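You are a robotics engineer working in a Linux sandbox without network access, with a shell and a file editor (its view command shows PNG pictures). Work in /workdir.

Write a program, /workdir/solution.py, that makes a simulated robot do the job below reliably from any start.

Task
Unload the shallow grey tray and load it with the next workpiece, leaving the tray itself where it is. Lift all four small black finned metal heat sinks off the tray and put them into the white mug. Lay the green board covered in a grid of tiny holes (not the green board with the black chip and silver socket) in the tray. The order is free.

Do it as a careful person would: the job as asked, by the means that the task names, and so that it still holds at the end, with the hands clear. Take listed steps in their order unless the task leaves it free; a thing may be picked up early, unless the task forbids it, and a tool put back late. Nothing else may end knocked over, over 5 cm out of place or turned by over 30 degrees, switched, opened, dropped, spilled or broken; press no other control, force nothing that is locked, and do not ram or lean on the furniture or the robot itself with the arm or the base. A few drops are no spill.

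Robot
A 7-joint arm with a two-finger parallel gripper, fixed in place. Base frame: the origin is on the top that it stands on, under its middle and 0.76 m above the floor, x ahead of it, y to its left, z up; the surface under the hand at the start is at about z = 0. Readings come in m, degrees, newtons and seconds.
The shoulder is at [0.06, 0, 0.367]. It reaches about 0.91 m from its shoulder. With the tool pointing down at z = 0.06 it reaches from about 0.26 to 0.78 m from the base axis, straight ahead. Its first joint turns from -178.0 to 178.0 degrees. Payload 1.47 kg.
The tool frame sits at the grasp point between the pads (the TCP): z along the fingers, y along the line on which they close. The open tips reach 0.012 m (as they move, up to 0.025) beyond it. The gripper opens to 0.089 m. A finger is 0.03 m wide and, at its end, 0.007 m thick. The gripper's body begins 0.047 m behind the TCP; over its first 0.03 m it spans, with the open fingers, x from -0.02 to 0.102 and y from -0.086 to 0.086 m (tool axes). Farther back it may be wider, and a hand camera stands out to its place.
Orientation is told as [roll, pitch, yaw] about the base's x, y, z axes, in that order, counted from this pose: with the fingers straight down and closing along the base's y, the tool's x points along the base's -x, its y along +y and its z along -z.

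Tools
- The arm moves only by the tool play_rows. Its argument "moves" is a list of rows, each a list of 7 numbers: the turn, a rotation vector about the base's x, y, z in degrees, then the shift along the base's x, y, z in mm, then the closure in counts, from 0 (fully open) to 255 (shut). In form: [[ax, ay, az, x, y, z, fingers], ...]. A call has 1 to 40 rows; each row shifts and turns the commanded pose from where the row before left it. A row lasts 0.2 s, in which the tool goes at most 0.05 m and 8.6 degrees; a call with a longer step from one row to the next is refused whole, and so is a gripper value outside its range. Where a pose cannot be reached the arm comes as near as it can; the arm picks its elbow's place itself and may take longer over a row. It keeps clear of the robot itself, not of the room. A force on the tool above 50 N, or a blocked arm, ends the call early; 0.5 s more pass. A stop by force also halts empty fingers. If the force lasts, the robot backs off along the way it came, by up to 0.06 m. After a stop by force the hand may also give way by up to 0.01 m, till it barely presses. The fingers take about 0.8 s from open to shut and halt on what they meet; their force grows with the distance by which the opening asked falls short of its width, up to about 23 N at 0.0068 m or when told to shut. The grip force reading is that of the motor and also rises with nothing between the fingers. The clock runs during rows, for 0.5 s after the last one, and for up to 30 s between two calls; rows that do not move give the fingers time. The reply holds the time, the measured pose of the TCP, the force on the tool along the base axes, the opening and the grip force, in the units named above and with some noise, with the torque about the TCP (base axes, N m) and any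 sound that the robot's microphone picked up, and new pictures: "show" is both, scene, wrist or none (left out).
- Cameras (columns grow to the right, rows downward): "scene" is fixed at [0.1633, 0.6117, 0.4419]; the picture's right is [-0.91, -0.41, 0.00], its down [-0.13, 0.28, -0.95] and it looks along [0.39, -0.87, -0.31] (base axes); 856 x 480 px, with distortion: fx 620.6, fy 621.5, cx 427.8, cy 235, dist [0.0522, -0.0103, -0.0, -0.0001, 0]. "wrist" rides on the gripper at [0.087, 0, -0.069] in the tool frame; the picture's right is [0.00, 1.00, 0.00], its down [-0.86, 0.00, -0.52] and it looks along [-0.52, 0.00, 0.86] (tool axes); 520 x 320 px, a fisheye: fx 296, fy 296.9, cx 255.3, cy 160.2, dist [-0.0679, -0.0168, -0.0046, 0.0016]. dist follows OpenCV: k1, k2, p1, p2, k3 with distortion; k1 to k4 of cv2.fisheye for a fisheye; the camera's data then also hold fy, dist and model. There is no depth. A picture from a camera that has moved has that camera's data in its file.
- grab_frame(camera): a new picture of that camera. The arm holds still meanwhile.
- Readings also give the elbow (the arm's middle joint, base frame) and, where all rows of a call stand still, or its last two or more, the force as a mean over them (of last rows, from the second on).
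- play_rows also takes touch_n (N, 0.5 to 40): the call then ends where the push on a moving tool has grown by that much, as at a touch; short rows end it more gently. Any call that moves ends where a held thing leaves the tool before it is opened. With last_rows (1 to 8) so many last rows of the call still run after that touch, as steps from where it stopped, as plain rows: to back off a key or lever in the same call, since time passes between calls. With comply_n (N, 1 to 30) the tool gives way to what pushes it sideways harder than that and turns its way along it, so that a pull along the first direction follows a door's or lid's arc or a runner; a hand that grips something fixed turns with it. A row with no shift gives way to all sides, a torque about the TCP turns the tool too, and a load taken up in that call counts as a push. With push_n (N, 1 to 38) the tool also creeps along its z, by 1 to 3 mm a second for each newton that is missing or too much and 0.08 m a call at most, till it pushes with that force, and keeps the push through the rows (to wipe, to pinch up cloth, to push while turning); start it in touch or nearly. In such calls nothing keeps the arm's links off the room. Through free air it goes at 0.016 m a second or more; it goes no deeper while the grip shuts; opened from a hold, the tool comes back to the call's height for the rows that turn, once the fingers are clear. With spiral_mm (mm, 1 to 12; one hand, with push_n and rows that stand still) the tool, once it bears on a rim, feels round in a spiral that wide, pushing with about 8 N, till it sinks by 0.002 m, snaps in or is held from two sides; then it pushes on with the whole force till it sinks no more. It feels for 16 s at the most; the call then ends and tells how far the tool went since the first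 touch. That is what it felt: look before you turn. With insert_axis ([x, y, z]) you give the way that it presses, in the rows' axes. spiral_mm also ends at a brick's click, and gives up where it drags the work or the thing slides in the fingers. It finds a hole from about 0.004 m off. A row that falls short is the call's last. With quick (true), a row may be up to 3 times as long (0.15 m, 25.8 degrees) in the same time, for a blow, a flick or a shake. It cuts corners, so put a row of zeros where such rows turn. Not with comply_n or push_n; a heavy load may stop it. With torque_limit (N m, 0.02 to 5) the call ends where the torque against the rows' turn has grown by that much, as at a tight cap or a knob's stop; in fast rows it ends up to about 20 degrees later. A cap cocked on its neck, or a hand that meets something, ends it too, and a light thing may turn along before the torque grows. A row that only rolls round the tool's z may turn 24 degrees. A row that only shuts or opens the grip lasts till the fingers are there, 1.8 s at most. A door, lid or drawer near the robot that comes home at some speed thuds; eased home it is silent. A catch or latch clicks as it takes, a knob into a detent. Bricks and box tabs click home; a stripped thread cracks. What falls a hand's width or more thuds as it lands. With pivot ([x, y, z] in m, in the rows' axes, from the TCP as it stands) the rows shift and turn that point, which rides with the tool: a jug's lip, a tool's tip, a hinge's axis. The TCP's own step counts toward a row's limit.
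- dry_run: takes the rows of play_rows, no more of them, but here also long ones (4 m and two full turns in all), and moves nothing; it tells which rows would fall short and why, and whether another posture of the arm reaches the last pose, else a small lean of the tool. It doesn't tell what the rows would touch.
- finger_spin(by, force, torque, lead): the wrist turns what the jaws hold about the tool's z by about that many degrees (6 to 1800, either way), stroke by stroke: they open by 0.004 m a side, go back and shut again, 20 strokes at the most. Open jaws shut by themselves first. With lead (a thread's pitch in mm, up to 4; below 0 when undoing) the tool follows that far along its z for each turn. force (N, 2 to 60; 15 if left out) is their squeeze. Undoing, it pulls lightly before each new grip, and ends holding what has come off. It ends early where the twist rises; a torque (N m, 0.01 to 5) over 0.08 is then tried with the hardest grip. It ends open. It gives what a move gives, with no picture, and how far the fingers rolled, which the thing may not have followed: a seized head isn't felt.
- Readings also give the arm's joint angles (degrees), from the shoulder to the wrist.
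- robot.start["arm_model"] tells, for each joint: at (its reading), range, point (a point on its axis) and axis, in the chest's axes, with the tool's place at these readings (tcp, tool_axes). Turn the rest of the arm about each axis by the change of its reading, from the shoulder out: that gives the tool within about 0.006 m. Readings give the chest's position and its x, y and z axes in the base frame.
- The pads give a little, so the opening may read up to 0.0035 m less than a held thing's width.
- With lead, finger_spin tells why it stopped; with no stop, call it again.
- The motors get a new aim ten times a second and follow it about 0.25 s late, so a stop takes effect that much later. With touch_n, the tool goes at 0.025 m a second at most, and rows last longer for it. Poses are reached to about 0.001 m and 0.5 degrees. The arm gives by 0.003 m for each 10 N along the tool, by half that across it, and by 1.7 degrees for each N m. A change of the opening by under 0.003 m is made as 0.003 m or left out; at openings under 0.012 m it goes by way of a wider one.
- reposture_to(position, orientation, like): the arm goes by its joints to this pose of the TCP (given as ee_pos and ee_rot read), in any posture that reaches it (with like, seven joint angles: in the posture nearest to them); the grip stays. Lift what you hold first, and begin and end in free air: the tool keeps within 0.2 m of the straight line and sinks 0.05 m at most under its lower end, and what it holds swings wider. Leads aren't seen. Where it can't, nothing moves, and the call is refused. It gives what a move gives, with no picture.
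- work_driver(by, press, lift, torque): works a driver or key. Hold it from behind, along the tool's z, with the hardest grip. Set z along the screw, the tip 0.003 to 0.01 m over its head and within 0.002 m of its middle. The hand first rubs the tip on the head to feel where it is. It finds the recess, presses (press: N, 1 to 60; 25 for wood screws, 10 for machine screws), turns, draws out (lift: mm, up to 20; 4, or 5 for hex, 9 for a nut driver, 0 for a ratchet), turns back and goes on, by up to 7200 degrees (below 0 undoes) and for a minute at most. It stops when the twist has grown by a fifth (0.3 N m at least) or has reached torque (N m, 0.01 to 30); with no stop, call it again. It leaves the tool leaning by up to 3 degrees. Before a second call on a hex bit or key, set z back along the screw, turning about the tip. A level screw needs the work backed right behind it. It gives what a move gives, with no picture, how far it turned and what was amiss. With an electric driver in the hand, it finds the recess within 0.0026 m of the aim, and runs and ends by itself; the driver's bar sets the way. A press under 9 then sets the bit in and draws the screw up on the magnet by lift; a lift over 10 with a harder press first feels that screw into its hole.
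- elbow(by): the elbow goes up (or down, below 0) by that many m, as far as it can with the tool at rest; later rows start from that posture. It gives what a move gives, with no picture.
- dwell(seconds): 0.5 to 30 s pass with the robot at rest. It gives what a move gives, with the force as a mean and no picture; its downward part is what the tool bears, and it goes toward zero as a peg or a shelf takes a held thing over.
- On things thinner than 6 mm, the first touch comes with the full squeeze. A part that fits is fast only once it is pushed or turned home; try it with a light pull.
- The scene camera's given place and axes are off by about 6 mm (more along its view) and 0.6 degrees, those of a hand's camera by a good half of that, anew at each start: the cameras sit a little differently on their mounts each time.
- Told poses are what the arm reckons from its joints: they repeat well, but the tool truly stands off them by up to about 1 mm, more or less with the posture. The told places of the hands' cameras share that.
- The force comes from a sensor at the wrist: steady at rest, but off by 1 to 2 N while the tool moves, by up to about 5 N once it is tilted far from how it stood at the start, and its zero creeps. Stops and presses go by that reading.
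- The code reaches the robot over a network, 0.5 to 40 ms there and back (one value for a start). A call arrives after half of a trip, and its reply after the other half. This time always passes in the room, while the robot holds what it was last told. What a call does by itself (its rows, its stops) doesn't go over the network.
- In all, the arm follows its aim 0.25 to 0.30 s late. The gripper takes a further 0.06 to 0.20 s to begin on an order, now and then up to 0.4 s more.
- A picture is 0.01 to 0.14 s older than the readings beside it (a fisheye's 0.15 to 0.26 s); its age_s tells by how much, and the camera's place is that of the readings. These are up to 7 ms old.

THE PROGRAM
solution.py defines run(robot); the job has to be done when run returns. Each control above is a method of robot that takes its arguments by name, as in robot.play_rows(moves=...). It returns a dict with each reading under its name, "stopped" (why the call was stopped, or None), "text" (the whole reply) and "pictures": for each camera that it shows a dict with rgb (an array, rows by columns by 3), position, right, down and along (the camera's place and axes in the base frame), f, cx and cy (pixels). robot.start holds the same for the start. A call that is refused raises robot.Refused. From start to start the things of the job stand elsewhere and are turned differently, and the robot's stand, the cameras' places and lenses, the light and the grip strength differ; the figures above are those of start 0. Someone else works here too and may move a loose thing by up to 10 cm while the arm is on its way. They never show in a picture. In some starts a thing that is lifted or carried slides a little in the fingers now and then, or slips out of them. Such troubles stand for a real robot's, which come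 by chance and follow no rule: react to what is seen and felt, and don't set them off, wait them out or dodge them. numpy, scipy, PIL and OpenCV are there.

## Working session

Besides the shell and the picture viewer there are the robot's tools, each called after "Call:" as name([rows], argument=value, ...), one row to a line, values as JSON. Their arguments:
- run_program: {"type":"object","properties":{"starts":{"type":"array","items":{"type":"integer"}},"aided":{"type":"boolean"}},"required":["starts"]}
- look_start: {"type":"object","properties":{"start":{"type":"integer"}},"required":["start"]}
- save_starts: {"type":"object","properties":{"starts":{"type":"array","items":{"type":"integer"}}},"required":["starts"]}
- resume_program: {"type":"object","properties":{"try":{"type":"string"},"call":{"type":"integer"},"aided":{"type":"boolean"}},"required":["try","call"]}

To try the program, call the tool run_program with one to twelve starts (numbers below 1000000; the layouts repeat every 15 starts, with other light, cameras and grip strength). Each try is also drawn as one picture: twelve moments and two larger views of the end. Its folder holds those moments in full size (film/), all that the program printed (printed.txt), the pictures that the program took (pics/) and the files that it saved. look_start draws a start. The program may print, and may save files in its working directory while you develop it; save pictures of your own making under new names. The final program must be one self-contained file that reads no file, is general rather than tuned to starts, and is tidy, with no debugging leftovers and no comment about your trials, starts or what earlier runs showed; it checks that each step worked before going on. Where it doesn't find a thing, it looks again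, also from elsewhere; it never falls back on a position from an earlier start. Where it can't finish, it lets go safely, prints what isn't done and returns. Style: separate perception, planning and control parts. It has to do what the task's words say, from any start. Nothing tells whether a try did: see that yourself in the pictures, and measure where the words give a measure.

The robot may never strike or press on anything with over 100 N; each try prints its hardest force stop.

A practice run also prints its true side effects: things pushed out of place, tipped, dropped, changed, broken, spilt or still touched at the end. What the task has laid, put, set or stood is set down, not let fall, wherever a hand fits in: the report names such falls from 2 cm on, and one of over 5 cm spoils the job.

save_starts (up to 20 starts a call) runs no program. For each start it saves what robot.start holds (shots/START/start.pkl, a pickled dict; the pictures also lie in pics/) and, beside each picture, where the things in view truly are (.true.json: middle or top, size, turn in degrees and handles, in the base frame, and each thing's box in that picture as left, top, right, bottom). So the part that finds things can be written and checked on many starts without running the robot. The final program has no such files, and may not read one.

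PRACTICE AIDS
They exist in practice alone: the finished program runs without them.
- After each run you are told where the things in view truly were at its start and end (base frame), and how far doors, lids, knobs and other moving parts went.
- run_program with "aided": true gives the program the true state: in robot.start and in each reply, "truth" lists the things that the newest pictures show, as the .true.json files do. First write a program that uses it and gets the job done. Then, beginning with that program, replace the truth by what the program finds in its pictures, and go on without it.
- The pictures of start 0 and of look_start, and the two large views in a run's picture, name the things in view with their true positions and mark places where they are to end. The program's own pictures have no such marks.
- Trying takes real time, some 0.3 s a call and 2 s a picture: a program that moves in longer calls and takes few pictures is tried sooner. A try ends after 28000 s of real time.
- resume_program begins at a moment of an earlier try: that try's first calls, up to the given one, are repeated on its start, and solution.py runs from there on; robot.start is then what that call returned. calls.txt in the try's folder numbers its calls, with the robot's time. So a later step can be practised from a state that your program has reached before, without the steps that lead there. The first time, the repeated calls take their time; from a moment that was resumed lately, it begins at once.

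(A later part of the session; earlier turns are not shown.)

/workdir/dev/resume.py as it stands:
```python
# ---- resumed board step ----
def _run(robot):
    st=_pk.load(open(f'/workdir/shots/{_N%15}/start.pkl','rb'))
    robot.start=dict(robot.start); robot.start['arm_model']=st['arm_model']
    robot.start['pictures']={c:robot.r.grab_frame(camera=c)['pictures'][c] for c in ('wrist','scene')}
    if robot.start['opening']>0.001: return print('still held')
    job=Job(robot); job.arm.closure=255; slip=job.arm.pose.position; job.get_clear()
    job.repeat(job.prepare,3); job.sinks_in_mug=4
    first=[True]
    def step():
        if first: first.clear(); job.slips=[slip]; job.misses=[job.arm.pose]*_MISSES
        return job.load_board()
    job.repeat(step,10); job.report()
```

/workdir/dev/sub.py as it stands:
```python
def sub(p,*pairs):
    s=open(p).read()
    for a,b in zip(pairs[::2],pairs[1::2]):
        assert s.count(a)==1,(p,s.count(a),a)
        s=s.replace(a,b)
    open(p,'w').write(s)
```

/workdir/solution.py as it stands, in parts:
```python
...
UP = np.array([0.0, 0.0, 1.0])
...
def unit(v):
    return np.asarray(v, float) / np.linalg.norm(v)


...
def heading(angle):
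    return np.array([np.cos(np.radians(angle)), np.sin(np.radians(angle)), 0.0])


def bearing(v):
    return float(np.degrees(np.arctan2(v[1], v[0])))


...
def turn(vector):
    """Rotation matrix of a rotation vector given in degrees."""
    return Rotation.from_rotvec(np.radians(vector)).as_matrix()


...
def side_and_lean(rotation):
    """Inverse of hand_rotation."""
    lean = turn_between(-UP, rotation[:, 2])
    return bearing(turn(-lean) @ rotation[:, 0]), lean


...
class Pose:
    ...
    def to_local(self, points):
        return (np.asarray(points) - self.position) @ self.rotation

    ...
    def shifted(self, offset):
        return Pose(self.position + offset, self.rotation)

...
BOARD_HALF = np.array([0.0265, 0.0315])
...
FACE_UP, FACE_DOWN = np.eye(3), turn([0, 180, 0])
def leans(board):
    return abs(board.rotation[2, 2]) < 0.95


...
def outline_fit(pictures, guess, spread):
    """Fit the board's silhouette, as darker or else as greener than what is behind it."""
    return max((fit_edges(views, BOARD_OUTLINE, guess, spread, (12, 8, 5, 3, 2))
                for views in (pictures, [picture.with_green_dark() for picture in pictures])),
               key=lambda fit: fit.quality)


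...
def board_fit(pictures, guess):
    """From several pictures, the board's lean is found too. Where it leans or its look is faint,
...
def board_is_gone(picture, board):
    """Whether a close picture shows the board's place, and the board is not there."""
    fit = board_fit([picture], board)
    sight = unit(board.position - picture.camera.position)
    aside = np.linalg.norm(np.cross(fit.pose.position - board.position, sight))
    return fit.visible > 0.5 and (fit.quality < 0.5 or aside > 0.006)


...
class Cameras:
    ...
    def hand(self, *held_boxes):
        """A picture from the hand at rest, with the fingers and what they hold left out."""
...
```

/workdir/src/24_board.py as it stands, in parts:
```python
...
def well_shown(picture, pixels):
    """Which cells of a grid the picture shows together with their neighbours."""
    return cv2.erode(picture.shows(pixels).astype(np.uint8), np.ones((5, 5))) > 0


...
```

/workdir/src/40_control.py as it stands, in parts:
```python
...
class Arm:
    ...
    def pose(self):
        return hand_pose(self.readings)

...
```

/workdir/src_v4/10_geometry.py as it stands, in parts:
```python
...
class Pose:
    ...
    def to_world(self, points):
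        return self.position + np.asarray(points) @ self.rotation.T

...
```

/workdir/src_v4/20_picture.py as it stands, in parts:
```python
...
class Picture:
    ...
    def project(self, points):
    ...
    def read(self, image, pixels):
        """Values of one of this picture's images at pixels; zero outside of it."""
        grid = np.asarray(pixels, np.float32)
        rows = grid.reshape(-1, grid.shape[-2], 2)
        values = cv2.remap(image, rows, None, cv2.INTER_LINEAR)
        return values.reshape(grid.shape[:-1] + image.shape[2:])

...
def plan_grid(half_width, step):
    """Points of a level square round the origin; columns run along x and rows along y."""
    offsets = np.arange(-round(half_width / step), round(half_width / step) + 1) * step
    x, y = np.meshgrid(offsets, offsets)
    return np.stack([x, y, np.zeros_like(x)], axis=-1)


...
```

```bash
cd /workdir && cat src/32_plan* src/40_control*
```

```text
# ---------------------------------------------------------------------------
# Planning: views and grasps
# ---------------------------------------------------------------------------

RUN_UP = 0.1  # the hand comes and goes this far along its fingers


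class Bench:
    """The directions at the workplace: ahead from the shoulder to the tray, and front, across
    that towards the open room, where the scene camera stands."""

    def __init__(self, shoulder, tray, scene_camera):
        self.ahead = bearing(tray - shoulder)
        self.handed = np.sign((scene_camera - shoulder) @ heading(self.ahead + 90))
        self.front = self.ahead + 90 * self.handed

    def awkwardness(self, camera_side):
        """Least with the hand camera towards the front, where it has room; the wrist's
        range ends a little beyond that."""
        angle = self.handed * wrap(camera_side - self.ahead)
        return abs(angle - 65) / 90 + 10 * (angle > 118 or angle < -135)


def view_pose(mount, target, camera_side, distance, slant):
    """The hand's pose that aims its camera at a target, slant degrees off the vertical."""
    built_in = np.degrees(np.arccos(mount.rotation[2, 2]))
    rotation = hand_rotation(camera_side, lean_towards(camera_side, built_in - slant))
    return Pose(target - rotation @ (mount.position + distance * mount.rotation[:, 2]), rotation)


def clearance(hand, opening, obstacles):
    """The gap between points and the room that the hand sweeps as it comes down to a pose and
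    shuts, a few stray points left aside."""
    local = hand.to_local(obstacles)
    x, y, z = local[:, 0], np.abs(local[:, 1]), local[:, 2]
    half, tip = opening / 2, finger_reach(opening)
    parts = [(-0.015, 0.015, half + 0.007, tip),
             (-0.015, 0.015, half + 0.0135, tip - 0.010),
             (-0.018, 0.018, half + 0.035, tip - 0.046),
             (-0.040, 0.102, half + 0.050, -0.047)]
    gaps = np.min([np.max([x0 - x, x - x1, y - y1, z - z1], axis=0)
                   for x0, x1, y1, z1 in parts], axis=0)
    return np.partition(gaps, 3)[3]


def obstacle_points(tray, mug, sinks):
    """Points on the tray's rim, the mug and the given heat sinks."""
    rings = [tray.to_world(tray_ring(-margin, TRAY_RIM)) for margin in (0.0, 0.004)]
    rings += [mug.to_world(circle(MUG_RADIUS, z)) for z in np.linspace(0.015, MUG_HEIGHT, 9)]
    block = box_corners(*np.outer(SINK_HALF, np.linspace(-1, 1, 5)))
    return np.concatenate(rings + [sink.to_world(block) for sink in sinks])


def outside_of(pose, half_size, points):
    return points[np.any(np.abs(pose.to_local(points)) > half_size, axis=1)]


@dataclass(frozen=True)
class Grasp:
    """widths bound the opening at which the fingers hold the thing; held is its pose in them."""
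    pose: Pose
    opening: float
    widths: tuple
    cost: float
    held: Pose


def sink_grasps(sink, obstacles, bench, kinematics):
    """Grasps across the heat sink's upper part; those at the front of the bench come first."""
    *level_axes, upright_axis = np.argsort(np.abs(sink.rotation[2]))
    top = sink.position + SINK_HALF[upright_axis] * UP
    for axis, end, askew in product(level_axes, (90, 270), (0, -22, 22)):
        side = bearing(sink.rotation[:, axis]) + end + askew
        closing = heading(side + 90)
        mismatch = np.degrees(np.arccos(min(1.0, abs(closing @ sink.rotation[:, axis]))))
        for gap, depth, lean in product((0.007, 0.004), (0.012, 0.007), (0, -22, 22)):
            opening = 2 * (sink_extent(sink, closing) + gap)
            pose = Pose(top + (finger_reach(opening) - depth) * UP, hand_rotation(side))
            pivot = top - depth / 2 * UP
            pose = pose.turned_about(pivot, lean_towards(side, lean))
            pose = kinematics.within_reach(pose, pivot, run_up=RUN_UP)
            if pose is not None:
                crowding = max(0.0, 0.003 - clearance(pose, opening, obstacles)) / 0.001
                cost = (crowding + bench.awkwardness(side) + abs(lean) / 20 + mismatch / 12
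                        - 60 * (gap + depth) - 5 * top @ heading(bench.front))
                widths = (0.012, 2 * sink_extent(sink, closing) + 0.002)
                yield Grasp(pose, opening, widths, cost, sink.seen_from(pose))


def board_holds(board, bench):
    """Ways to hold the board: the point to grasp in its frame, the hand's x and z, the width
    and a cost. A pin header, by choice the nearer one, is pinched a little askew, so that the
    closing pads swing the board towards the front, out from under what lies behind it. The
    board's ends do if no header is at hand."""
    normal, across = board.rotation[:, 2], board.rotation[:, 1]
    for offset, end in product((0.0, -0.014, 0.014, -0.027, 0.027), (-1, 1)):
        cost = abs(offset) / 0.015
        for x in (-HEADER_X, HEADER_X) if normal[2] > 0 else ():
            hold = np.array([x, offset, HEADER_HEIGHT])
            lever = board.rotation @ hold
            twist = 5 * np.sign(np.cross(lever, heading(bench.front))[2])
            along = turn(-twist * normal) @ (end * across)
            farther = x * board.rotation[:, 0] @ heading(bench.ahead)
            yield hold, along, -normal, HEADER_WIDTH, cost + 40 * farther
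        along = end * unit(np.cross(across, UP))
        down = end * np.cross(across, along)
        yield np.array([offset, 0.0, 0.0]), along, down, 2 * BOARD_HALF[1], cost + 8


def digging(hand, opening, board):
    """How far a fingertip would be below the board's face."""
    tips = box_corners([0.0], np.array([-1, 1]) * (opening / 2 + 0.007), [finger_reach(opening)])
    tips = board.to_local(hand.to_world(tips))
    return np.max(-tips[np.all(np.abs(tips[:, :2]) < BOARD_HALF + 0.001, axis=1), 2], initial=0.0)


def board_grasps(board, obstacles, bench, kinematics):
    """The holds that the arm reaches. The closing pads square the board up in the hand."""
    for hold, along, down, width, cost in board_holds(board, bench):
        top, opening, depth = board.to_world(hold), width + 0.012, finger_reach(width) - 0.0075
        side, lean = side_and_lean(np.array([along, np.cross(down, along), down]).T)
        square = Pose(top, hand_rotation(side, capped(lean, 30))).backed(depth)
        outward = bearing(top - kinematics.shoulder)
        askew = wrap(board.yaw - outward, 180)
        outward += askew * (abs(askew) < 30)
        pose = kinematics.within_reach(square, top, outward, margin=0.008, run_up=RUN_UP)
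        if pose is None or pose.rotation[:, 2] @ down < 0.72:
            continue
        crowding = max(0.0, 0.002 - clearance(pose, opening, obstacles)) / 0.001
        uneven = width * abs(pose.rotation[:, 1] @ down) / 0.004
        cost += (crowding + uneven + 1500 * digging(pose, opening, board) + bench.awkwardness(side)
                 - 10 * kinematics.slack(square))
        rotation = board.seen_from(pose).squared(np.array([0, 1, 0]), 45).rotation
        widths = (0.0012, 0.006) if width == HEADER_WIDTH else (width - 0.003, width + 0.0025)
        yield Grasp(pose, opening, widths, cost, Pose(depth * UP - rotation @ hold, rotation))


def drag_poses(board, obstacles, bench, kinematics):
    """Where the shut fingers begin and end as they draw the board into the open: down its slope
    if it leans, else away from what stands close by."""
    normal = board.rotation[:, 2]
    away = (board.position - obstacles[obstacles[:, 2] > board.position[2] + 0.008]) * [1, 1, 0]
    repulsion = np.linalg.norm(away, axis=1) ** -7 @ away
    direction = bearing(normal * normal[2] if leans(board) else repulsion)
    rotation = hand_rotation(min(direction - 90, direction + 90, key=bench.awkwardness))
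    tips = [board.position + distance * heading(direction) for distance in (0.008, 0.038)]
    return [kinematics.within_reach(Pose(tip, rotation).backed(finger_reach(0.0)), tip)
            for tip in tips]


def way_out(board, obstacles, bench):
    """A short shift after which the board can go straight up past what overhangs it."""
    slides = [distance * heading(bench.front + angle)
              for distance, angle in product((0.007, 0.015, 0.03, 0.045), range(0, 360, 30))]
    above = obstacles[:, 2] - board.position[2]

    def hits(slide, headroom):
        within = np.abs(board.shifted(slide).to_local(obstacles)[:, :2]) < BOARD_HALF + 0.002
        return np.sum(np.all(within, axis=1) & (above > 0.003) & (above < headroom))

    return 0.004 * UP + min(slides, key=lambda slide: hits(slide / 2, 0.013) + hits(slide, np.inf)
                            + 1000 * np.linalg.norm(slide - slides[0]))


def laying_pose(tray, held, bench):
    """The hand's pose that lays a board, held as given, in the middle of the tray: as flat as
    it can without leaning too far."""
    face = FACE_UP if held.rotation[2, 2] < 0.3 else FACE_DOWN
    hands = [side_and_lean(turn(UP * (tray.yaw + angle)) @ face @ held.rotation.T)
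             for angle in (90, 270)]
    side, lean = min(hands, key=lambda hand: bench.awkwardness(hand[0]))
    rotation = hand_rotation(side, capped(lean, 40))
    return Pose(tray.position + (TRAY_FLOOR + BOARD_TOP) * UP - rotation @ held.position, rotation)


# ---------------------------------------------------------------------------
# Control
# ---------------------------------------------------------------------------

class Setback(Exception):
    """A step did not work; it may be tried again."""


class Slipped(Setback):
    """What the hand held has left it."""


def hand_pose(readings):
    rotation = Rotation.from_euler("xyz", readings["ee_rot"], degrees=True).as_matrix()
    return Pose(np.array(readings["ee_pos"], float), rotation @ TOOL_DOWN)


class Arm:
    """Moves of the hand and its fingers, each checked against the readings."""

    def __init__(self, robot):
        self.robot, self.readings = robot, robot.start
        self.kinematics = Kinematics(robot.start)
        self.closure = 0
        self.held_width = None

    @property
    def pose(self):
        return hand_pose(self.readings)

    @property
    def opening(self):
        return self.readings["opening"]

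    def rows_to(self, goal, step):
        """A straight way to a pose; the hand rolls the way that keeps its wrist in range."""
        here = self.pose
        (side, lean), (goal_side, goal_lean) = map(side_and_lean, (here.rotation, goal.rotation))
        roll = wrap(goal_side - side)
        sweep = wrap(bearing(goal.position) - bearing(here.position))
        wrist = self.readings["joint angles"][6] + sweep - roll
        if abs(wrist) > 185:
            roll += 360 * np.sign(wrist)
        shift = goal.position - here.position
        count = int(max(np.linalg.norm(shift) / step,
                        (abs(roll) + np.linalg.norm(goal_lean - lean)) / 8)) + 1
        rotations = [hand_rotation(side + roll * t, lean + (goal_lean - lean) * t)
                     for t in np.linspace(0, 1, count + 1)]
        return [[*turn_vector(b @ a.T).tolist(), *(1000 * shift / count).tolist(), self.closure]
                for a, b in zip(rotations, rotations[1:])]

    def play(self, rows, **options):
        """Run rows; tells whether they were stopped."""
        for first in range(0, len(rows), 40):
            self.readings = self.robot.play_rows(moves=rows[first:first + 40], **options)
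            self.check_hold()
            if self.readings["stopped"]:
                return True
        return False

    def check_hold(self):
        if self.held_width is None:
            return
        gone = "left the tool" in (self.readings["stopped"] or "")
        if gone or self.opening < 0.5 * self.held_width:
            self.held_width = None
            raise Slipped("it slipped out of the fingers")

    def move(self, goal, step=0.04):
        """Go to a pose through free air."""
        for tolerance in (0.003, 0.008):
            if self.play(self.rows_to(goal, step)):
                raise Setback(f"the arm was stopped: {self.readings['stopped']}")
            if np.linalg.norm(goal.position - self.pose.position) < tolerance:
                return
        raise Setback("the arm can't reach the place")

    def travel(self, goal, height, step=0.04):
        """Go to a pose, keeping above a height on the way."""
        here = self.pose
        if flat_distance(here.position, goal.position) > 0.03:
            for pose in (here, goal):
                if pose.position[2] < height - 0.01:
                    self.move(Pose(at_height(pose.position, height), pose.rotation), step)
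        self.move(goal, step)

    def feel(self, goal, force, step=0.004):
        """Go slowly towards a pose till something is touched; tells how much of the way is left."""
        self.play(self.rows_to(goal, step), touch_n=force)
        return float(np.linalg.norm(goal.position - self.pose.position))

    def wipe(self, goal, force):
        """Go slowly towards a pose, pressing along the fingers with a force."""
        self.play(self.rows_to(goal, 0.0015), push_n=force)

    def set_opening(self, width):
        self.held_width = None
        closure = int(round(255 * (1 - width / 0.0895))) if width < FULL_OPENING else 0
        if closure != self.closure:
            self.closure = closure
            self.play([[0, 0, 0, 0, 0, 0, closure]])

    def grip(self, least, most):
        """Shut the fingers; tells whether they hold something of such a width."""
        self.set_opening(0.0)
        if least < self.opening < most:
            self.held_width = self.opening
        return self.held_width is not None

    def rest(self):
        self.readings = self.robot.dwell(seconds=0.5)
        self.check_hold()

    def swing_elbow(self, aside):
        """Keep the elbow out to one side, where it is clear of things above the bench."""
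        shoulder = self.kinematics.shoulder
        wanted = 0.125 + min(0.0, (self.pose.position - shoulder) @ aside / 2)
        swung = (np.array(self.readings["elbow"]) - shoulder) @ aside > wanted - 0.045
        if not swung and self.kinematics.slack(self.pose) > 0.1:
            joints = self.kinematics.posture(self.pose, aside, wanted)
            self.readings = self.robot.reposture_to(
                position=self.readings["ee_pos"], orientation=self.readings["ee_rot"],
                like=joints.tolist())


class Cameras:
    """Takes pictures, with the hand camera's place corrected once it has been measured."""

    MOUNT_DOUBT = 0.004

    def __init__(self, arm):
        self.arm = arm
        self.mount = told_camera(arm.robot.start["pictures"]["wrist"]).seen_from(arm.pose)
        self.shift, self.frames = None, []

    def grab(self, name):
        return self.arm.robot.grab_frame(camera=name)["pictures"][name]

    def scene(self):
        data = self.grab("scene")
        return Picture(data, told_camera(data), self.MOUNT_DOUBT)

    def hand(self, *held_boxes):
        """A picture from the hand at rest, with the fingers and what they hold left out."""
        self.arm.rest()
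        data, hand = self.grab("wrist"), self.arm.pose
        if self.shift is None and self.arm.opening > FULL_OPENING - 0.001:
            self.frames.append((data, hand))
            self.shift = camera_shift(self.frames) if len(self.frames) >= 3 else None
        camera = told_camera(data)
        picture = (Picture(data, camera, self.MOUNT_DOUBT) if self.shift is None
                   else Picture(data, camera.shifted(camera.rotation @ self.shift)))
        for corners in (*finger_boxes(self.arm.opening), *held_boxes):
            picture.hide(hand.to_world(corners))
        return picture
```

```bash
cd /workdir && cat src/50_job*; cat dev/build.sh dev/inject.sh dev/loop.sh dev/resume.sh
```

```text
# ---------------------------------------------------------------------------
# The job
# ---------------------------------------------------------------------------

SINK_COUNT = 4
HIGH, CLEAR, LOW = 0.155, 0.115, 0.09  # TCP heights: over the mug, out of the way, over flat things
NO_POINTS = np.empty((0, 3))
HELD_SINK = box_corners((-0.017, 0.017), (-0.016, 0.016), (0.008, 0.040))
HELD_BOARD = box_corners(*np.outer(BOARD_HALF + 0.004, [-1, 1]), [-0.01, 0.01])
BENCH_SWEEP = ((0.28, 0.0), (0.05, 0.0), (0.38, 0.0), (0.25, -0.08), (-0.1, 0.0))


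class Job:
    """The steps of the job: each looks, plans, moves and checks what came of it."""

    def __init__(self, robot):
        self.arm = Arm(robot)
        self.cameras = Cameras(self.arm)
        self.kinematics = self.arm.kinematics
        self.bench = self.tray = self.mug = None
        self.first_picture = self.aim = self.held = self.refuge = self.laid_board = None
        self.sinks_in_mug, self.tray_empty, self.set_down = 0, False, False
        self.slips, self.misses, self.setbacks = [], [], 0

    # Looking

    def beside_tray(self, ahead, front):
        return (self.tray.position + ahead * heading(self.bench.ahead)
                + front * heading(self.bench.front))

    def look(self, target, side, distance, slant):
        pose = view_pose(self.cameras.mount, target, side, distance, slant)
        pose = self.kinematics.within_reach(pose, target, margin=0.02)
        if pose is None:
            raise Setback("the arm can't reach a place to look from")
        if self.arm.held_width is None:
            self.arm.set_opening(FULL_OPENING)
        self.arm.travel(pose, HIGH)
        if self.bench is not None:
            self.arm.swing_elbow(heading(self.bench.front))
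        return self.cameras.hand()

    def look_down(self, place, distance):
        """Look from as steeply above as can be done with the wrist well bent."""
        shoulder = self.kinematics.shoulder
        slant = np.clip(100 * (0.82 - flat_distance(place, shoulder)), 0, 28)
        return self.look(place, bearing(place - shoulder), distance, slant)

    def survey(self, picture):
        """The picture just taken and two more from places a little apart, for seeing depth."""
        pictures, first = [picture], self.arm.pose
        for angle in (self.bench.ahead + 180, self.bench.front):
            self.arm.move(first.shifted(0.04 * heading(angle)))
            pictures.append(self.cameras.hand())
        return pictures

    def discover_tray(self):
        """Find the tray in the scene picture or by looking round, and confirm it from above."""
        shoulder, scene = self.kinematics.shoulder, self.cameras.scene()
        facing = bearing(hand_pose(self.arm.robot.start).position - shoulder)
        places = [tray.position for tray in find_trays(scene, np.zeros(3), 0.85)[:2]]
        places += [shoulder + 0.48 * heading(facing + angle) for angle in (0, 30, -30)]
        for place in places:
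            place = at_height(place, 0.0)
            trays = find_trays(self.look(place, bearing(place - shoulder), 0.33, 20), place, 0.3)
            if trays:
                self.tray = trays[0]
                self.bench = Bench(shoulder, self.tray.position, scene.camera.position)
                return
        raise Setback("the tray was not found")

    def look_at_tray(self):
        """Find the tray again, looking across it; gives the picture."""
        for distance, offset in ((0.26, 0.0), (0.33, 0.0), (0.33, 0.1), (0.33, -0.1)):
            side = self.bench.ahead + wrap(self.tray.yaw + 90 - self.bench.ahead, 180)
            picture = self.look(self.beside_tray(offset, 0.0), side, distance, 23)
            trays = find_trays(picture, self.tray.position, 0.2, self.tray)
            if trays:
                moved = flat_distance(trays[0].position, self.tray.position) > 0.03
                self.tray = trays[0].at_height(0.0)
                if not moved:
                    return picture
        raise Setback("the tray was not found again")

    def measure_camera(self):
        """Show the open fingers against different backgrounds, till the camera is measured."""
        for angle in (-45, 45, -90, 0, 90):
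            if self.cameras.shift is None:
                self.look(self.beside_tray(0.08, 0.0), self.bench.ahead + angle, 0.28, 15)

    def discover_mug(self, first_view=0):
        """Find the mug roughly, in the scene picture or from places along the bench."""
        views = (None, 0.1, 0.25, -0.05)
        for offset in views[first_view:] + views[:first_view]:
            if offset is None:
                mugs = find_mugs(self.cameras.scene(), self.tray.position, 0.5)
            else:
                target = self.beside_tray(offset, -0.15)
                mugs = find_mugs(self.look(target, self.bench.front, 0.33, 35), target, 0.3)
            if mugs:
                self.mug = mugs[0].at_height(0.0)
                return
        raise Setback("the mug was not found")

    def prepare(self):
        self.discover_tray()
        self.look_at_tray()
        self.measure_camera()
        self.discover_mug()

    # Grasping

    def choose(self, grasps):
        """Aim at the best grasp, counting against those that have missed at this place."""
        def cost(grasp):
            return grasp.cost + 2.5 * sum(
                flat_distance(miss.position, grasp.pose.position) < 0.012
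                and np.trace(miss.rotation.T @ grasp.pose.rotation) > 2.5 for miss in self.misses)

        best = min(grasps, key=cost, default=None)
        if best is None:
            raise Setback("it lies out of reach")
        self.aim = best.pose
        return best

    def give_up(self, grasp, reason):
        self.arm.set_opening(grasp.opening)
        self.arm.move(grasp.pose.backed(RUN_UP), 0.02)
        raise Setback(reason)

    def approach(self, grasp):
        """Come down along the fingers to just short of the grasp."""
        self.arm.travel(grasp.pose.backed(RUN_UP), HIGH)
        self.arm.set_opening(grasp.opening)
        if self.arm.feel(grasp.pose.backed(0.03), 4.0, 0.005) > 0.005:
            self.give_up(grasp, "something is in the hand's way")

    def take(self, grasp, refuge):
        """Grasp a thing; refuge is where the hand can set it down should anything go amiss."""
        if self.arm.feel(grasp.pose, 3.0, 0.003) > 0.008 or not self.arm.grip(*grasp.widths):
            self.give_up(grasp, "the grasp missed")
        self.aim, self.held, self.refuge = None, grasp.held, refuge

    # The heat sinks

    def search_sinks(self, picture, in_tray):
        """Search closely for heat sinks that may have fallen anywhere; gives them and the clutter
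        round them. One counts if its place in the tray's picture is black within the tray or
        has grown darker, or else if it fits very well."""
        def is_sink(fit):
            place = fit.pose.position
            darker = brightness_at(self.first_picture, place) - brightness_at(picture, place)
            return darker > 0.6 or black_on(self.tray, picture, place) or fit.quality > 0.88

        centre = at_height(self.tray.position, 0.015)
        places = darkened_places(self.first_picture, picture, centre, 0.3)
        places += [sink.position for sink in in_tray] + self.slips[::-1] + [self.tray.position]
        for place, side in product(places, (self.bench.front, self.bench.ahead)):
            place = at_height(place, 0.015)
            pictures = self.survey(self.look(place, side, 0.22, 22))
            fits = [fit for fit in loose_sink_fits(pictures, place) if is_sink(fit)
                    and flat_distance(fit.pose.position, self.mug.position) > MUG_RADIUS]
            sinks = [settled(sink, self.tray) for sink in ranked(fits, 0.55, 0.6)]
            if sinks:
                return sinks, relief(pictures, place, 0.12)
        return in_tray, NO_POINTS

    def pick_sink(self, sinks, clutter):
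        """Take whichever heat sink is easiest to get at."""
        grasps = []
        for sink in sinks:
            others = [other for other in sinks if other is not sink]
            obstacles = np.r_[obstacle_points(self.tray, self.mug, others),
                              outside_of(sink, SINK_HALF + 0.004, clutter)]
            grasps += sink_grasps(sink, obstacles, self.bench, self.kinematics)
        grasp = self.choose(grasps)
        self.approach(grasp)
        sink = grasp.held.placed_in(grasp.pose)
        seen = sink_seen_again(self.cameras.hand(), sink)
        if seen is None:
            self.give_up(grasp, "the heat sink is no longer where it was seen")
        closing = grasp.pose.rotation[:, 1]
        offset = (seen.position - sink.position) @ closing * closing
        self.take(replace(grasp, pose=grasp.pose.shifted(offset)), grasp.pose)
        self.arm.move(self.arm.pose.backed(0.04), 0.008)

    def over_mug(self, height):
        pose = Pose(at_height(self.mug.position, height), hand_rotation(self.bench.front))
        mouth = at_height(self.mug.position, MUG_HEIGHT)
        pose = self.kinematics.within_reach(pose, mouth, margin=0.005)
        if pose is None:
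            raise Setback("the mug stands out of reach")
        return pose

    def aim_at_mug(self):
        """Bring the hand over the mug as it stands now."""
        for attempt in range(1, 6):
            self.arm.travel(self.over_mug(HIGH), HIGH, 0.03)
            mugs = find_mugs(self.cameras.hand(HELD_SINK), self.mug.position, 0.15)
            if not mugs:
                self.arm.move(self.arm.pose.shifted(0.12 * heading(self.bench.front)), 0.03)
                self.discover_mug(attempt)
                continue
            moved = flat_distance(mugs[0].position, self.mug.position) > 0.015
            self.mug = mugs[0].at_height(0.0)
            if not moved:
                return
        raise Setback("the mug was not found under the hand")

    def put_sink_in_mug(self):
        """Lower the heat sink as deep as the hand fits in, and let go of it there."""
        for _ in range(3):
            self.aim_at_mug()
            self.arm.move(self.over_mug(0.14), 0.015)
            self.arm.feel(self.over_mug(0.074), 2.0)
            fit = mug_fit(self.cameras.hand(HELD_SINK), self.mug)
            inside = (self.arm.pose.position[2] < 0.103 and fit.quality > 0.35
                      and flat_distance(fit.pose.position, self.arm.pose.position) < 0.02)
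            if inside:
                self.arm.set_opening(self.arm.opening + 0.0045)
                self.sinks_in_mug += 1
            self.arm.move(self.over_mug(HIGH), 0.02)
            if inside:
                return
        raise Setback("the hand did not get into the mug")

    def unload_one(self):
        """Tells whether there may be more to do."""
        picture = self.look_at_tray()
        self.first_picture = self.first_picture or picture
        sinks, clutter = sinks_on(self.tray, picture), NO_POINTS
        self.tray_empty = not sinks
        if (sinks and self.setbacks > 1) or (not sinks and self.sinks_in_mug < SINK_COUNT):
            sinks, clutter = self.search_sinks(picture, sinks)
        if sinks:
            self.pick_sink(sinks, clutter)
            self.put_sink_in_mug()
        return bool(sinks)

    # The board

    def locate_board(self):
        """Search the bench for the board; gives its pose and close pictures of it."""
        places = self.slips[-1:] + [self.beside_tray(*offsets) for offsets in BENCH_SWEEP]
        faces = (FACE_UP, FACE_DOWN) if self.slips else (FACE_UP,)
        for place in places:
            place = at_height(place, 0.012)
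            likely = find_boards(self.look_down(place, 0.3), place, 0.26, faces, 0.62)[:2]
            for spot in [at_height(board.position, 0.012) for board in likely] or [place]:
                pictures = self.survey(self.look_down(spot, 0.21))
                fits = [board_fit(pictures, board) for picture in pictures
                        for board in find_boards(picture, spot, 0.12, faces)[:2]]
                if self.slips:
                    fits += leaning_board_fits(pictures, spot)
                boards = ranked(fits, 0.68, 0.75)
                if boards:
                    return boards[0], pictures
        raise Setback("the perforated board was not found")

    def drag_board(self, board, obstacles):
        """Draw the board a little way out from where the fingers could not get round it."""
        self.misses = []
        first, last = drag_poses(board, obstacles, self.bench, self.kinematics)
        if first is None or last is None:
            raise Setback("the board can't be drawn into the open")
        self.arm.travel(first.backed(RUN_UP), HIGH)
        self.arm.set_opening(0.0)
        if self.arm.feel(first.backed(-0.012), 2.0) > 0.02:
            raise Setback("something is in the hand's way")
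        self.arm.wipe(last.shifted(self.arm.pose.position - first.position), 3.0)
        self.arm.move(self.arm.pose.backed(RUN_UP), 0.02)

    def pick_board(self, board, picture, obstacles):
        """Take the board that a picture shows, looking at it twice more on the way down."""
        level = board.squared(UP, 8)
        grasp = self.choose(board_grasps(level, obstacles, self.bench, self.kinematics))
        self.arm.move(grasp.pose.backed(RUN_UP))
        fit = board_fit([picture, self.cameras.hand()], board)
        if fit.quality < 0.6:
            self.give_up(grasp, "the board is no longer where it was seen")
        board = fit.pose.squared(UP, 8)
        grasp = self.choose(board_grasps(board, obstacles, self.bench, self.kinematics))
        self.approach(grasp)
        if board_is_gone(self.cameras.hand(), board):
            self.give_up(grasp, "the board is no longer where it was seen")
        self.take(grasp, laying_pose(self.tray, grasp.held, self.bench))
        self.arm.move(self.arm.pose.shifted(way_out(board, obstacles, self.bench)), 0.004)
        self.arm.move(self.arm.pose.at_height(LOW), 0.012)

    def aim_at_tray(self):
        """Carry the board over the tray and see where that stands now."""
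        pose = laying_pose(self.tray, self.held, self.bench)
        for aside, height in ((0.0, LOW), (0.0, HIGH), (0.1, HIGH), (-0.1, HIGH)):
            view = pose.shifted(aside * heading(self.bench.ahead)).at_height(height)
            self.arm.travel(view, LOW, 0.025)
            picture = self.cameras.hand(self.held.to_world(HELD_BOARD))
            trays = (ranked([tray_fit(picture, self.tray)], 0.55, 0.3)
                     or find_trays(picture, self.tray.position, 0.12))
            if trays:
                self.tray = trays[0].at_height(0.0)
                return
        raise Setback("the tray was not found again")

    def lay_board(self):
        """Lower the board till it touches the tray's floor, and let go."""
        self.aim_at_tray()
        pose = laying_pose(self.tray, self.held, self.bench)
        self.arm.travel(pose.shifted(0.025 * UP), LOW, 0.02)
        self.arm.feel(pose.shifted(-0.008 * UP), 2.0, 0.002)
        self.arm.set_opening(self.arm.opening + 0.0095)
        self.set_down = True
        self.arm.move(self.arm.pose.backed(RUN_UP), 0.02)

    def load_board(self):
        """Tells whether there may be more to do. A board that has only fallen into the tray is
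        taken up and laid again, if it can be."""
        picture = self.look_at_tray()
        self.laid_board = board_in(self.tray, picture)
        if self.laid_board is not None and (self.set_down or len(self.misses) >= 2):
            return False
        self.laid_board, self.set_down = None, False
        board, pictures = self.locate_board()
        clutter = relief(pictures, board.position, 0.1)
        obstacles = np.r_[obstacle_points(self.tray, self.mug, []),
                          outside_of(board, np.r_[BOARD_HALF + 0.006, 0.012], clutter)]
        if len(self.misses) < 2:
            self.pick_board(board, pictures[0], obstacles)
            self.lay_board()
        else:
            self.drag_board(board, obstacles)
        return True

    # Keeping at it

    def repeat(self, step, tries):
        """Run a step till it has no more to do, going on after setbacks."""
        self.slips, self.misses, self.setbacks = [], [], 0
        for _ in range(tries):
            try:
                if not step():
                    return
                self.setbacks = 0
            except (Setback, self.arm.robot.Refused) as setback:
                print(f"Setback: {setback}.")
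                self.setbacks += 1
                if self.aim is not None:
                    self.misses.append(self.aim)
                    self.aim = None
                if isinstance(setback, Slipped):
                    self.slips.append(self.arm.pose.position)
                self.get_clear()
                self.let_go()

    def get_clear(self):
        pose = self.arm.pose
        if pose.position[2] < CLEAR:
            with suppress(Setback):
                self.arm.play(self.arm.rows_to(pose.backed(CLEAR - pose.position[2]), 0.02))

    def let_go(self):
        """Set down whatever is still in the hand."""
        if self.arm.held_width is None:
            return
        with suppress(Setback):
            self.arm.travel(self.refuge.at_height(LOW), HIGH, 0.025)
        with suppress(Setback):
            self.arm.feel(self.arm.pose.at_height(self.refuge.position[2] - 0.005), 2.0)
        self.arm.set_opening(self.arm.opening + 0.008)
        self.get_clear()

    def report(self):
        if self.sinks_in_mug < SINK_COUNT:
            print(f"Not done: only {self.sinks_in_mug} heat sinks are known to be in the mug.")
        if self.laid_board is None:
            print("Not done: the perforated board is not in the tray.")
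        elif self.laid_board.rotation[2, 2] < 0:
            print("The perforated board is in the tray, but it lies face down.")


def run(robot):
    job = Job(robot)
    job.repeat(job.prepare, 3)
    if job.mug is not None:
        job.repeat(job.unload_one, 18)
    if job.tray_empty:
        job.repeat(job.load_board, 12)
    job.report()
#!/bin/bash
cd /workdir; cat src/*.py > solution.py; [ "$1" = dev ] && cat dev/tail.py >> solution.py; python -c "import ast;ast.parse(open('solution.py').read())"; wc -l solution.py
#!/bin/bash
# inject.sh "(1,3,5,7)" "(1,)" seed [sinkspan] [boardspan]
cd /workdir; sed -i "s/^_DROPS=.*/_DROPS=dict(sink=$1,board=$2); _SPAN=dict(sink=${4:-(0.03,0.40)},board=${5:-(0.03,0.48)}); _SEED=$3; _AFTER=False/" dev/tail.py; dev/build.sh dev
#!/bin/bash
cd /workdir; dev/inject.sh "()" "()" $2 >/dev/null; echo "_CYCLES=$1" >> solution.py; cat dev/loop.py >> solution.py; echo 'def _print(*a): pass' >> solution.py;  python -c "import ast;ast.parse(open('solution.py').read())"
#!/bin/bash
# resume.sh START MISSES
cd /workdir; dev/inject.sh "()" "()" 0 >/dev/null; echo "_N=$1; _MISSES=$2" >> solution.py
python - <<PY >> solution.py
import pickle
st=pickle.load(open('/workdir/shots/%d/start.pkl'%($1%15),'rb'))
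import json
print('_MODEL=',repr(json.loads(json.dumps(st['arm_model'],default=lambda a:a.tolist()))))
PY
sed -e '/_pk.load/d' -e "s/st\['arm_model'\]/_MODEL/" dev/resume.py >> solution.py; python -c "import ast;ast.parse(open('solution.py').read())"
```

```bash
cd /workdir && cat /tmp/b.py /tmp/p2.py dev/resume.py dev/loop.py; for d in runs/033_start214 runs/033_start212; do echo $d; grep -h "RESULT\|PRINT\|Error\|drag_poses\|INJECTED" $d/events.txt | cut -c1-200; done
```

```text
exec(open('dev/load.py').read())
for name,L,err in run_logs('033_start214','033_start213','033_start216','033_start240','022_start206','022_start203'):
    for i,l in enumerate(L):
        T=truth(l,'perfor')
        if l['tag']!='pick_board' or not T or (T[0].get('tilt') or 0)<90: continue
        if L[i-1]['tag']=='survey':
            P=[pic_of(m,err) for m in L[i-3:i]]; spot=at_height(T[0]['centre'],0.012)
            b=ranked([board_fit(P,b) for p in P for b in find_boards(p,spot,0.12,(FACE_DOWN,))[:2]]+leaning_board_fits(P,spot),0.6,0.7)[0].squared(UP,8); continue
        p=pic_of(l,err); fit=outline_fit([p],b,[0.006,0.006,0.005,0,0,10])
        inside=fit.pose.to_world(plan_grid(0.022,0.001)); pixels=p.project(inside); light=p.read(p.light,pixels)
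        grain=(light-cv2.GaussianBlur(light,(0,0),3))[well_shown(p,pixels)]
        sight = unit(b.position - p.camera.position); aside = np.linalg.norm(np.cross(fit.pose.position - b.position, sight))
        print(name,i,fmt(fit),'grain',len(grain),np.std(grain).round(3),'green',round(p.typical(p.green,inside,75)-np.median(p.green),3),'aside',round(aside,4))
exec(open('dev/load.py').read())
ims=[]
name,k=sys.argv[1],int(sys.argv[2])
for name,L,err in run_logs(name):
  for k in map(int,sys.argv[2:]):
    P=[pic_of(l,err) for l in L[k:k+3]]; t=truth(L[k],'perforated')[0]; spot=at_height(t['centre'],0.012)
    fits=[board_fit(P,b) for p in P for b in find_boards(p,spot,0.12,(FACE_UP,FACE_DOWN))[:2]]+leaning_board_fits(P,spot)
    b=ranked(fits,0.68,0.75)[0].squared(UP,8); print(t['centre'],t.get('tilt'),t['yaw'],fmt(Fit(b,0,0)))
    start=pickle.load(open(f"shots/{int(name.split('start')[1])%15}/start.pkl",'rb')); K=Kinematics(start)
    tr=true_tray(L[2]); mug=Pose.level(mugc([m for l in L for m in truth(l,'mug')][0])); B=Bench(K.shoulder,tr.position,np.array(start['pictures']['scene']['position']))
    R=outside_of(b,np.r_[BOARD_HALF+0.006,0.012],relief(P,b.position,0.1)); O=np.r_[obstacle_points(tr,mug,[]),R]
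    G=sorted(board_grasps(b,O,B,K),key=lambda g:g.cost)
    for g in G[:16]: print('  ',round(float(g.cost),1),np.round(1000*b.to_local(g.pose.to_world([0,0,0.0175]))).astype(int).tolist(),'clear',round(1000*clearance(g.pose,g.opening,O)),'open',round(1000*g.opening),'side/lean',round(side_and_lean(g.pose.rotation)[0]),side_and_lean(g.pose.rotation)[1].round(0),'dig',round(1000*digging(g.pose,g.opening,b),1),'mismatch',round(np.degrees(np.arccos(abs(g.pose.rotation[:,2]@b.rotation[:,2])))))
    for p,pts in ((P[0],R),(pic_of(L[k+3],err),R)):
        im=cv2.resize(rgb8(p),None,fx=2,fy=2,interpolation=cv2.INTER_CUBIC)
        for q,z in zip(p.project(pts)*2,pts[:,2]): cv2.circle(im,tuple(map(int,q)),1,tuple(map(int,cv2.applyColorMap(np.uint8([[min(255,z*5000)]]),cv2.COLORMAP_JET)[0,0][::-1])),-1)
        for q in p.project(b.to_world(BOARD_OUTLINE(b.to_local(p.camera.position))[0]))*2: cv2.circle(im,tuple(map(int,q)),1,(255,0,255),-1)
        ims.append(im[60:560,260:860])
sheet(ims,2)
# ---- resumed board step ----
def _run(robot):
    st=_pk.load(open(f'/workdir/shots/{_N%15}/start.pkl','rb'))
    robot.start=dict(robot.start); robot.start['arm_model']=st['arm_model']
    robot.start['pictures']={c:robot.r.grab_frame(camera=c)['pictures'][c] for c in ('wrist','scene')}
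    if robot.start['opening']>0.001: return print('still held')
    job=Job(robot); job.arm.closure=255; slip=job.arm.pose.position; job.get_clear()
    job.repeat(job.prepare,3); job.sinks_in_mug=4
    first=[True]
    def step():
        if first: first.clear(); job.slips=[slip]; job.misses=[job.arm.pose]*_MISSES
        return job.load_board()
    job.repeat(step,10); job.report()
# ---- drop loop ----
_pb=Job.pick_board
def _pb2(s,*a):
    _pb(s,*a); _ST.setdefault('lift',s.arm.pose)
Job.pick_board=_pb2
def _true_board():
    for l in _LOG[::-1]:
        for t in l['truth'] or []:
            if 'perforated' in t['name']: return t
def _run(robot):
    job=Job(robot); job.repeat(job.prepare,3); job.repeat(job.unload_one,18); job.repeat(job.load_board,3)
    rng=np.random.default_rng(int(abs(robot.start['pictures']['scene']['position'][0])*1e6)+_SEED)
    for k in range(_CYCLES):
        if job.laid_board is None or job.laid_board.rotation[2,2]<0: break
        first=[True]
        def step():
            if first:
                first.clear(); job.laid_board=None; job.set_down=False; job.slips=[job.tray.position]; b,P=job.locate_board(); job.pick_board(b,P[0],obstacle_points(job.tray,job.mug,[])); job.slips=[]
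                job.arm.travel(_ST['lift'],LOW,0.025); _ST['drop']=rng.uniform(0.0,0.40); _ev(f'CYCLE {k}')
                job.lay_board(); return True
            return job.load_board()
        n=len(_LOG); job.repeat(step,10)
        T=[t for l in _LOG[n+6:] if l['tag']=='locate_board' for t in l['truth'] if 'perforated' in t['name']]
        _ev(f"RESULT {k} landed {T[0]['centre'] if T else None} tilt {T[0].get('tilt') if T else None} -> {_fmt(job.laid_board)} pictures {n}..{len(_LOG)-1}")
        if job.laid_board is None:
            t=_true_board(); place=at_height(t['centre'],0.012); job.look_down(place,0.3); job.survey(job.look_down(place,0.21))
runs/033_start214
[91 t142 p18] PRINT Setback: the heat sink is no longer where it was seen.
[186 t290 p38] play_rows INJECTED the held thing left the tool at [ 0.672 -0.015  0.09 ] o=0.0 elbow [0.29 0.08 0.54]
[186 t290 p38] PRINT Setback: it slipped out of the fingers.
[228 t358 p47] RESULT 0 landed [0.744, -0.012, 0.015] tilt 10 -> P(0.5308,-0.0123,0.0102 y1 t0) pictures 33..47
[255 t408 p53] play_rows INJECTED the held thing left the tool at [ 0.577 -0.012  0.09 ] o=0.0 elbow [0.25 0.08 0.58]
[255 t408 p53] PRINT Setback: it slipped out of the fingers.
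[296 t472 p62] RESULT 1 landed [0.602, -0.02, 0.007] tilt 0 -> P(0.5210,-0.0124,0.0107 y-4 t0) pictures 48..62
[323 t522 p68] play_rows INJECTED the held thing left the tool at [ 0.643 -0.013  0.09 ] o=0.0 elbow [0.28 0.08 0.56]
[323 t522 p68] PRINT Setback: it slipped out of the fingers.
[359 t580 p76] PRINT Setback: it slipped out of the fingers.
[401 t646 p85] RESULT 2 landed [0.738, -0.02, 0.013] tilt 8 -> P(0.5262,-0.0114,0.0119 y-5 t0) pictures 63..85
[428 t694 p91] play_rows INJECTED the held thing left the tool at [ 0.742 -0.017  0.09 ] o=0.0 elbow [0.32 0.06 0.51]
[428 t694 p91] PRINT Setback: it slipped out of the fingers.
[455 t736 p98] PRINT Setback: the board is no longer where it was seen.
[481 t774 p105] PRINT Setback: the board is no longer where it was seen.
[498 t792 p110] drag_poses -> [P(0.7550,-0.0144,0.0396 y30 t0) P(0.7403,0.0117,0.0396 y30 t0)]
[531 t857 p117] PRINT Setback: the board is no longer where it was seen.
[558 t898 p124] PRINT Setback: the grasp missed.
[575 t917 p129] drag_poses -> [P(0.7531,-0.0131,0.0398 y25 t0) P(0.7404,0.0141,0.0398 y25 t0)]
[608 t986 p136] PRINT Setback: the board is no longer where it was seen.
[635 t1026 p143] PRINT Setback: the grasp missed.
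[652 t1045 p148] drag_poses -> [P(0.7490,-0.0132,0.0387 y45 t0) P(0.7278,0.0080,0.0387 y45 t0)]
[659 t1075 p148] RESULT 3 landed [0.76, -0.022, 0.012] tilt 173 -> None pictures 86..148
runs/033_start212
[135 t203 p28] PRINT Setback: it slipped out of the fingers.
[203 t318 p43] play_rows INJECTED the held thing left the tool at [ 0.53  -0.011  0.09 ] o=0.0 elbow [0.23 0.1  0.59]
[203 t318 p43] PRINT Setback: it slipped out of the fingers.
[244 t381 p52] RESULT 0 landed [0.594, -0.01, 0.013] tilt 14 -> P(0.5327,-0.0129,0.0146 y-0 t0) pictures 38..52
[271 t430 p58] play_rows INJECTED the held thing left the tool at [ 0.6   -0.012  0.089] o=0.0 elbow [0.26 0.09 0.57]
[271 t430 p58] PRINT Setback: it slipped out of the fingers.
[306 t483 p66] PRINT Setback: it slipped out of the fingers.
[349 t547 p75] RESULT 1 landed [0.694, 0.001, 0.017] tilt 1 -> P(0.5397,-0.0116,0.0137 y-1 t0) pictures 53..75
[376 t595 p81] play_rows INJECTED the held thing left the tool at [ 0.7   -0.015  0.09 ] o=0.0 elbow [0.3  0.07 0.53]
[376 t595 p81] PRINT Setback: it slipped out of the fingers.
[418 t662 p90] RESULT 2 landed [0.765, -0.006, 0.015] tilt 10 -> P(0.5405,-0.0127,0.0131 y-1 t0) pictures 76..90
[445 t712 p96] play_rows INJECTED the held thing left the tool at [ 0.561 -0.01   0.09 ] o=0.0 elbow [0.24 0.09 0.58]
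[445 t712 p96] PRINT Setback: it slipped out of the fingers.
[472 t758 p103] PRINT Setback: the grasp missed.
[501 t804 p110] PRINT Setback: the grasp missed.
[517 t822 p115] drag_poses -> [P(0.6022,-0.0095,0.0330 y80 t0) P(0.5727,-0.0042,0.0330 y80 t0)]
[563 t912 p124] RESULT 3 landed [0.612, -0.012, 0.007] tilt 0 -> P(0.5178,-0.0114,0.0128 y3 t0) pictures 91..124
[589 t955 p130] PRINT Setback: it slipped out of the fingers.
[630 t1021 p139] RESULT 4 landed [0.702, 0.003, 0.017] tilt 1 -> P(0.5213,-0.0095,0.0142 y3 t0) pictures 125..139
```

```bash
cd /workdir && cp -r src src_v5 && python - <<'E'
s=open('/tmp/b.py').read()
s=s.replace("        sight = unit","""        g2=[]
        for hw in (0.019,0.017):
            px=p.project(fit.pose.to_world(plan_grid(hw,0.001))); li=p.read(p.light,px); g=(li-cv2.GaussianBlur(li,(0,0),3))[well_shown(p,px)]; g2.append((len(g),float(np.std(g).round(3))))
        sight = unit""").replace("'aside',round(aside,4))","'aside',round(aside,4),g2)")
open('/tmp/b2.py','w').write(s)
E
python /tmp/b2.py
```

```text
033_start214 98 ([ 0.764 -0.021  0.016] y-171 t180 q0.74 v1.00) grain 2025 0.078 green 0.215 aside 0.0032 [(1521, 0.050999999046325684), (1225, 0.05000000074505806)]
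033_start214 105 ([ 0.764 -0.021  0.016] y-171 t180 q0.81 v1.00) grain 2025 0.087 green 0.226 aside 0.0033 [(1521, 0.041999999433755875), (1225, 0.04399999976158142)]
033_start214 117 ([ 0.762 -0.02   0.017] y-172 t180 q0.76 v1.00) grain 2025 0.075 green 0.208 aside 0.0027 [(1521, 0.041999999433755875), (1225, 0.039000000804662704)]
033_start214 124 ([ 0.753 -0.023  0.004] y-173 t180 q0.81 v1.00) grain 2025 0.04 green 0.227 aside 0.0024 [(1521, 0.04100000113248825), (1225, 0.0430000014603138)]
033_start214 136 ([ 0.757 -0.019  0.014] y-176 t180 q0.72 v1.00) grain 2025 0.059 green 0.206 aside 0.0025 [(1521, 0.050999999046325684), (1225, 0.039000000804662704)]
033_start214 143 ([ 0.747 -0.023 -0.   ] y-176 t180 q0.84 v1.00) grain 2025 0.038 green 0.203 aside 0.0033 [(1521, 0.03799999877810478), (1225, 0.03500000014901161)]
033_start213 81 ([0.466 0.464 0.021] y-111 t180 q0.94 v1.00) grain 2025 0.039 green 0.328 aside 0.0004 [(1521, 0.04100000113248825), (1225, 0.04800000041723251)]
033_start213 88 ([0.467 0.464 0.021] y-112 t180 q0.90 v1.00) grain 2025 0.044 green 0.305 aside 0.0001 [(1521, 0.02500000037252903), (1225, 0.026000000536441803)]
033_start213 100 ([0.499 0.455 0.018] y60 t180 q0.82 v1.00) grain 2025 0.025 green 0.315 aside 0.002 [(1521, 0.027000000700354576), (1225, 0.027000000700354576)]
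033_start213 107 ([0.499 0.455 0.018] y60 t180 q0.85 v1.00) grain 2025 0.031 green 0.389 aside 0.0021 [(1521, 0.029999999329447746), (1225, 0.029999999329447746)]
033_start213 119 ([0.48  0.47  0.021] y-119 t180 q0.85 v1.00) grain 2025 0.042 green 0.353 aside 0.0017 [(1521, 0.041999999433755875), (1225, 0.04399999976158142)]
033_start216 59 ([ 0.568 -0.002  0.015] y-166 t180 q0.84 v1.00) grain 2025 0.017 green 0.285 aside 0.0003 [(1521, 0.017999999225139618), (1225, 0.019999999552965164)]
033_start240 59 ([ 0.637 -0.001  0.018] y-98 t168 q0.79 v1.00) grain 2025 0.036 green 0.29 aside 0.0005 [(1521, 0.03700000047683716), (1225, 0.035999998450279236)]
022_start206 69 ([0.51  0.477 0.014] y-131 t171 q0.97 v1.00) grain 2025 0.037 green 0.236 aside 0.0003 [(1521, 0.039000000804662704), (1225, 0.041999999433755875)]
022_start206 76 ([0.511 0.476 0.015] y-131 t171 q0.96 v1.00) grain 2025 0.035 green 0.235 aside 0.0003 [(1521, 0.02800000086426735), (1225, 0.02800000086426735)]
022_start206 83 ([0.513 0.476 0.015] y-132 t171 q0.99 v1.00) grain 2025 0.04 green 0.248 aside 0.0002 [(1521, 0.035999998450279236), (1225, 0.03400000184774399)]
022_start206 90 ([0.514 0.475 0.015] y-132 t171 q0.94 v1.00) grain 2025 0.047 green 0.236 aside 0.0002 [(1521, 0.024000000208616257), (1225, 0.024000000208616257)]
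022_start203 97 ([ 0.767 -0.015  0.014] y-23 t180 q0.75 v1.00) grain 2025 0.039 green 0.177 aside 0.0004 [(1521, 0.02800000086426735), (1225, 0.02800000086426735)]
```

```bash
cd /workdir && cat dev/sub.py && python - <<'E'
import sys; sys.path.insert(0,'dev')
from sub import sub
import glob
P=glob.glob('src/32_plan*')[0]; B=glob.glob('src/24_board*')[0]
sub(P,'''    if it leans, else away from what stands close by."""
    normal = board.rotation[:, 2]
    away = (board.position - obstacles[obstacles[:, 2] > board.position[2] + 0.008]) * [1, 1, 0]
    repulsion = np.linalg.norm(away, axis=1) ** -7 @ away
    direction = bearing(normal * normal[2] if leans(board) else repulsion)
''','''    if it leans, else to where least stands close by."""
    normal, walls = board.rotation[:, 2], obstacles[obstacles[:, 2] > board.position[2] - 0.002]

    def crowding(angle):
        gaps = np.abs(board.shifted(0.03 * heading(angle)).to_local(walls)[:, :2]) - BOARD_HALF
        return np.sum(np.exp(-gaps.max(axis=1) / 0.01))

    downhill = bearing(normal * normal[2])
    direction = downhill if leans(board) else min(range(0, 360, 30), key=crowding)
''')
sub(P,'''        along = end * unit(np.cross(across, UP))
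        down = end * np.cross(across, along)
        yield np.array([offset, 0.0, 0.0]), along, down, 2 * BOARD_HALF[1], cost + 8
''','''        for axis in (1,) if normal[2] > 0 else (1, 0):
            along = end * unit(np.cross(board.rotation[:, axis], UP))
            down = end * np.cross(board.rotation[:, axis], along)
            yield offset * np.eye(3)[1 - axis], along, down, 2 * BOARD_HALF[axis], cost + 8
''')
sub(P,'''    board's ends do if no header is at hand."""''','''    board's edges do if no header is at hand."""''')
sub(P,'''    it can without leaning too far."""
    face = FACE_UP if held.rotation[2, 2] < 0.3 else FACE_DOWN
    hands = [side_and_lean(turn(UP * (tray.yaw + angle)) @ face @ held.rotation.T)
             for angle in (90, 270)]
''','''    it can without leaning too far, and with room for the fingers if they hold its edges."""
    face = FACE_UP if held.rotation[2, 2] < 0.3 else FACE_DOWN
    by_sides = face is FACE_DOWN and abs(held.rotation[1, 0]) > 0.7
    hands = [side_and_lean(turn(UP * (tray.yaw + angle)) @ face @ held.rotation.T)
             for angle in ((0, 180) if by_sides else (90, 270))]
''')
sub(B,'''    fit = board_fit([picture], board)
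    sight =''','''    fit = (board_fit([picture], board) if board.rotation[2, 2] > 0
           else outline_fit([picture], board, [0.006, 0.006, 0.005, 0, 0, 10]))
    sight =''')
E
awk 'length>100' src/*.py; dev/resume.sh 214 0; python -m pyflakes solution.py 2>&1 | head
```

```text
def sub(p,*pairs):
    s=open(p).read()
    for a,b in zip(pairs[::2],pairs[1::2]):
        assert s.count(a)==1,(p,s.count(a),a)
        s=s.replace(a,b)
    open(p,'w').write(s)
python3.13: No module named pyflakes
```

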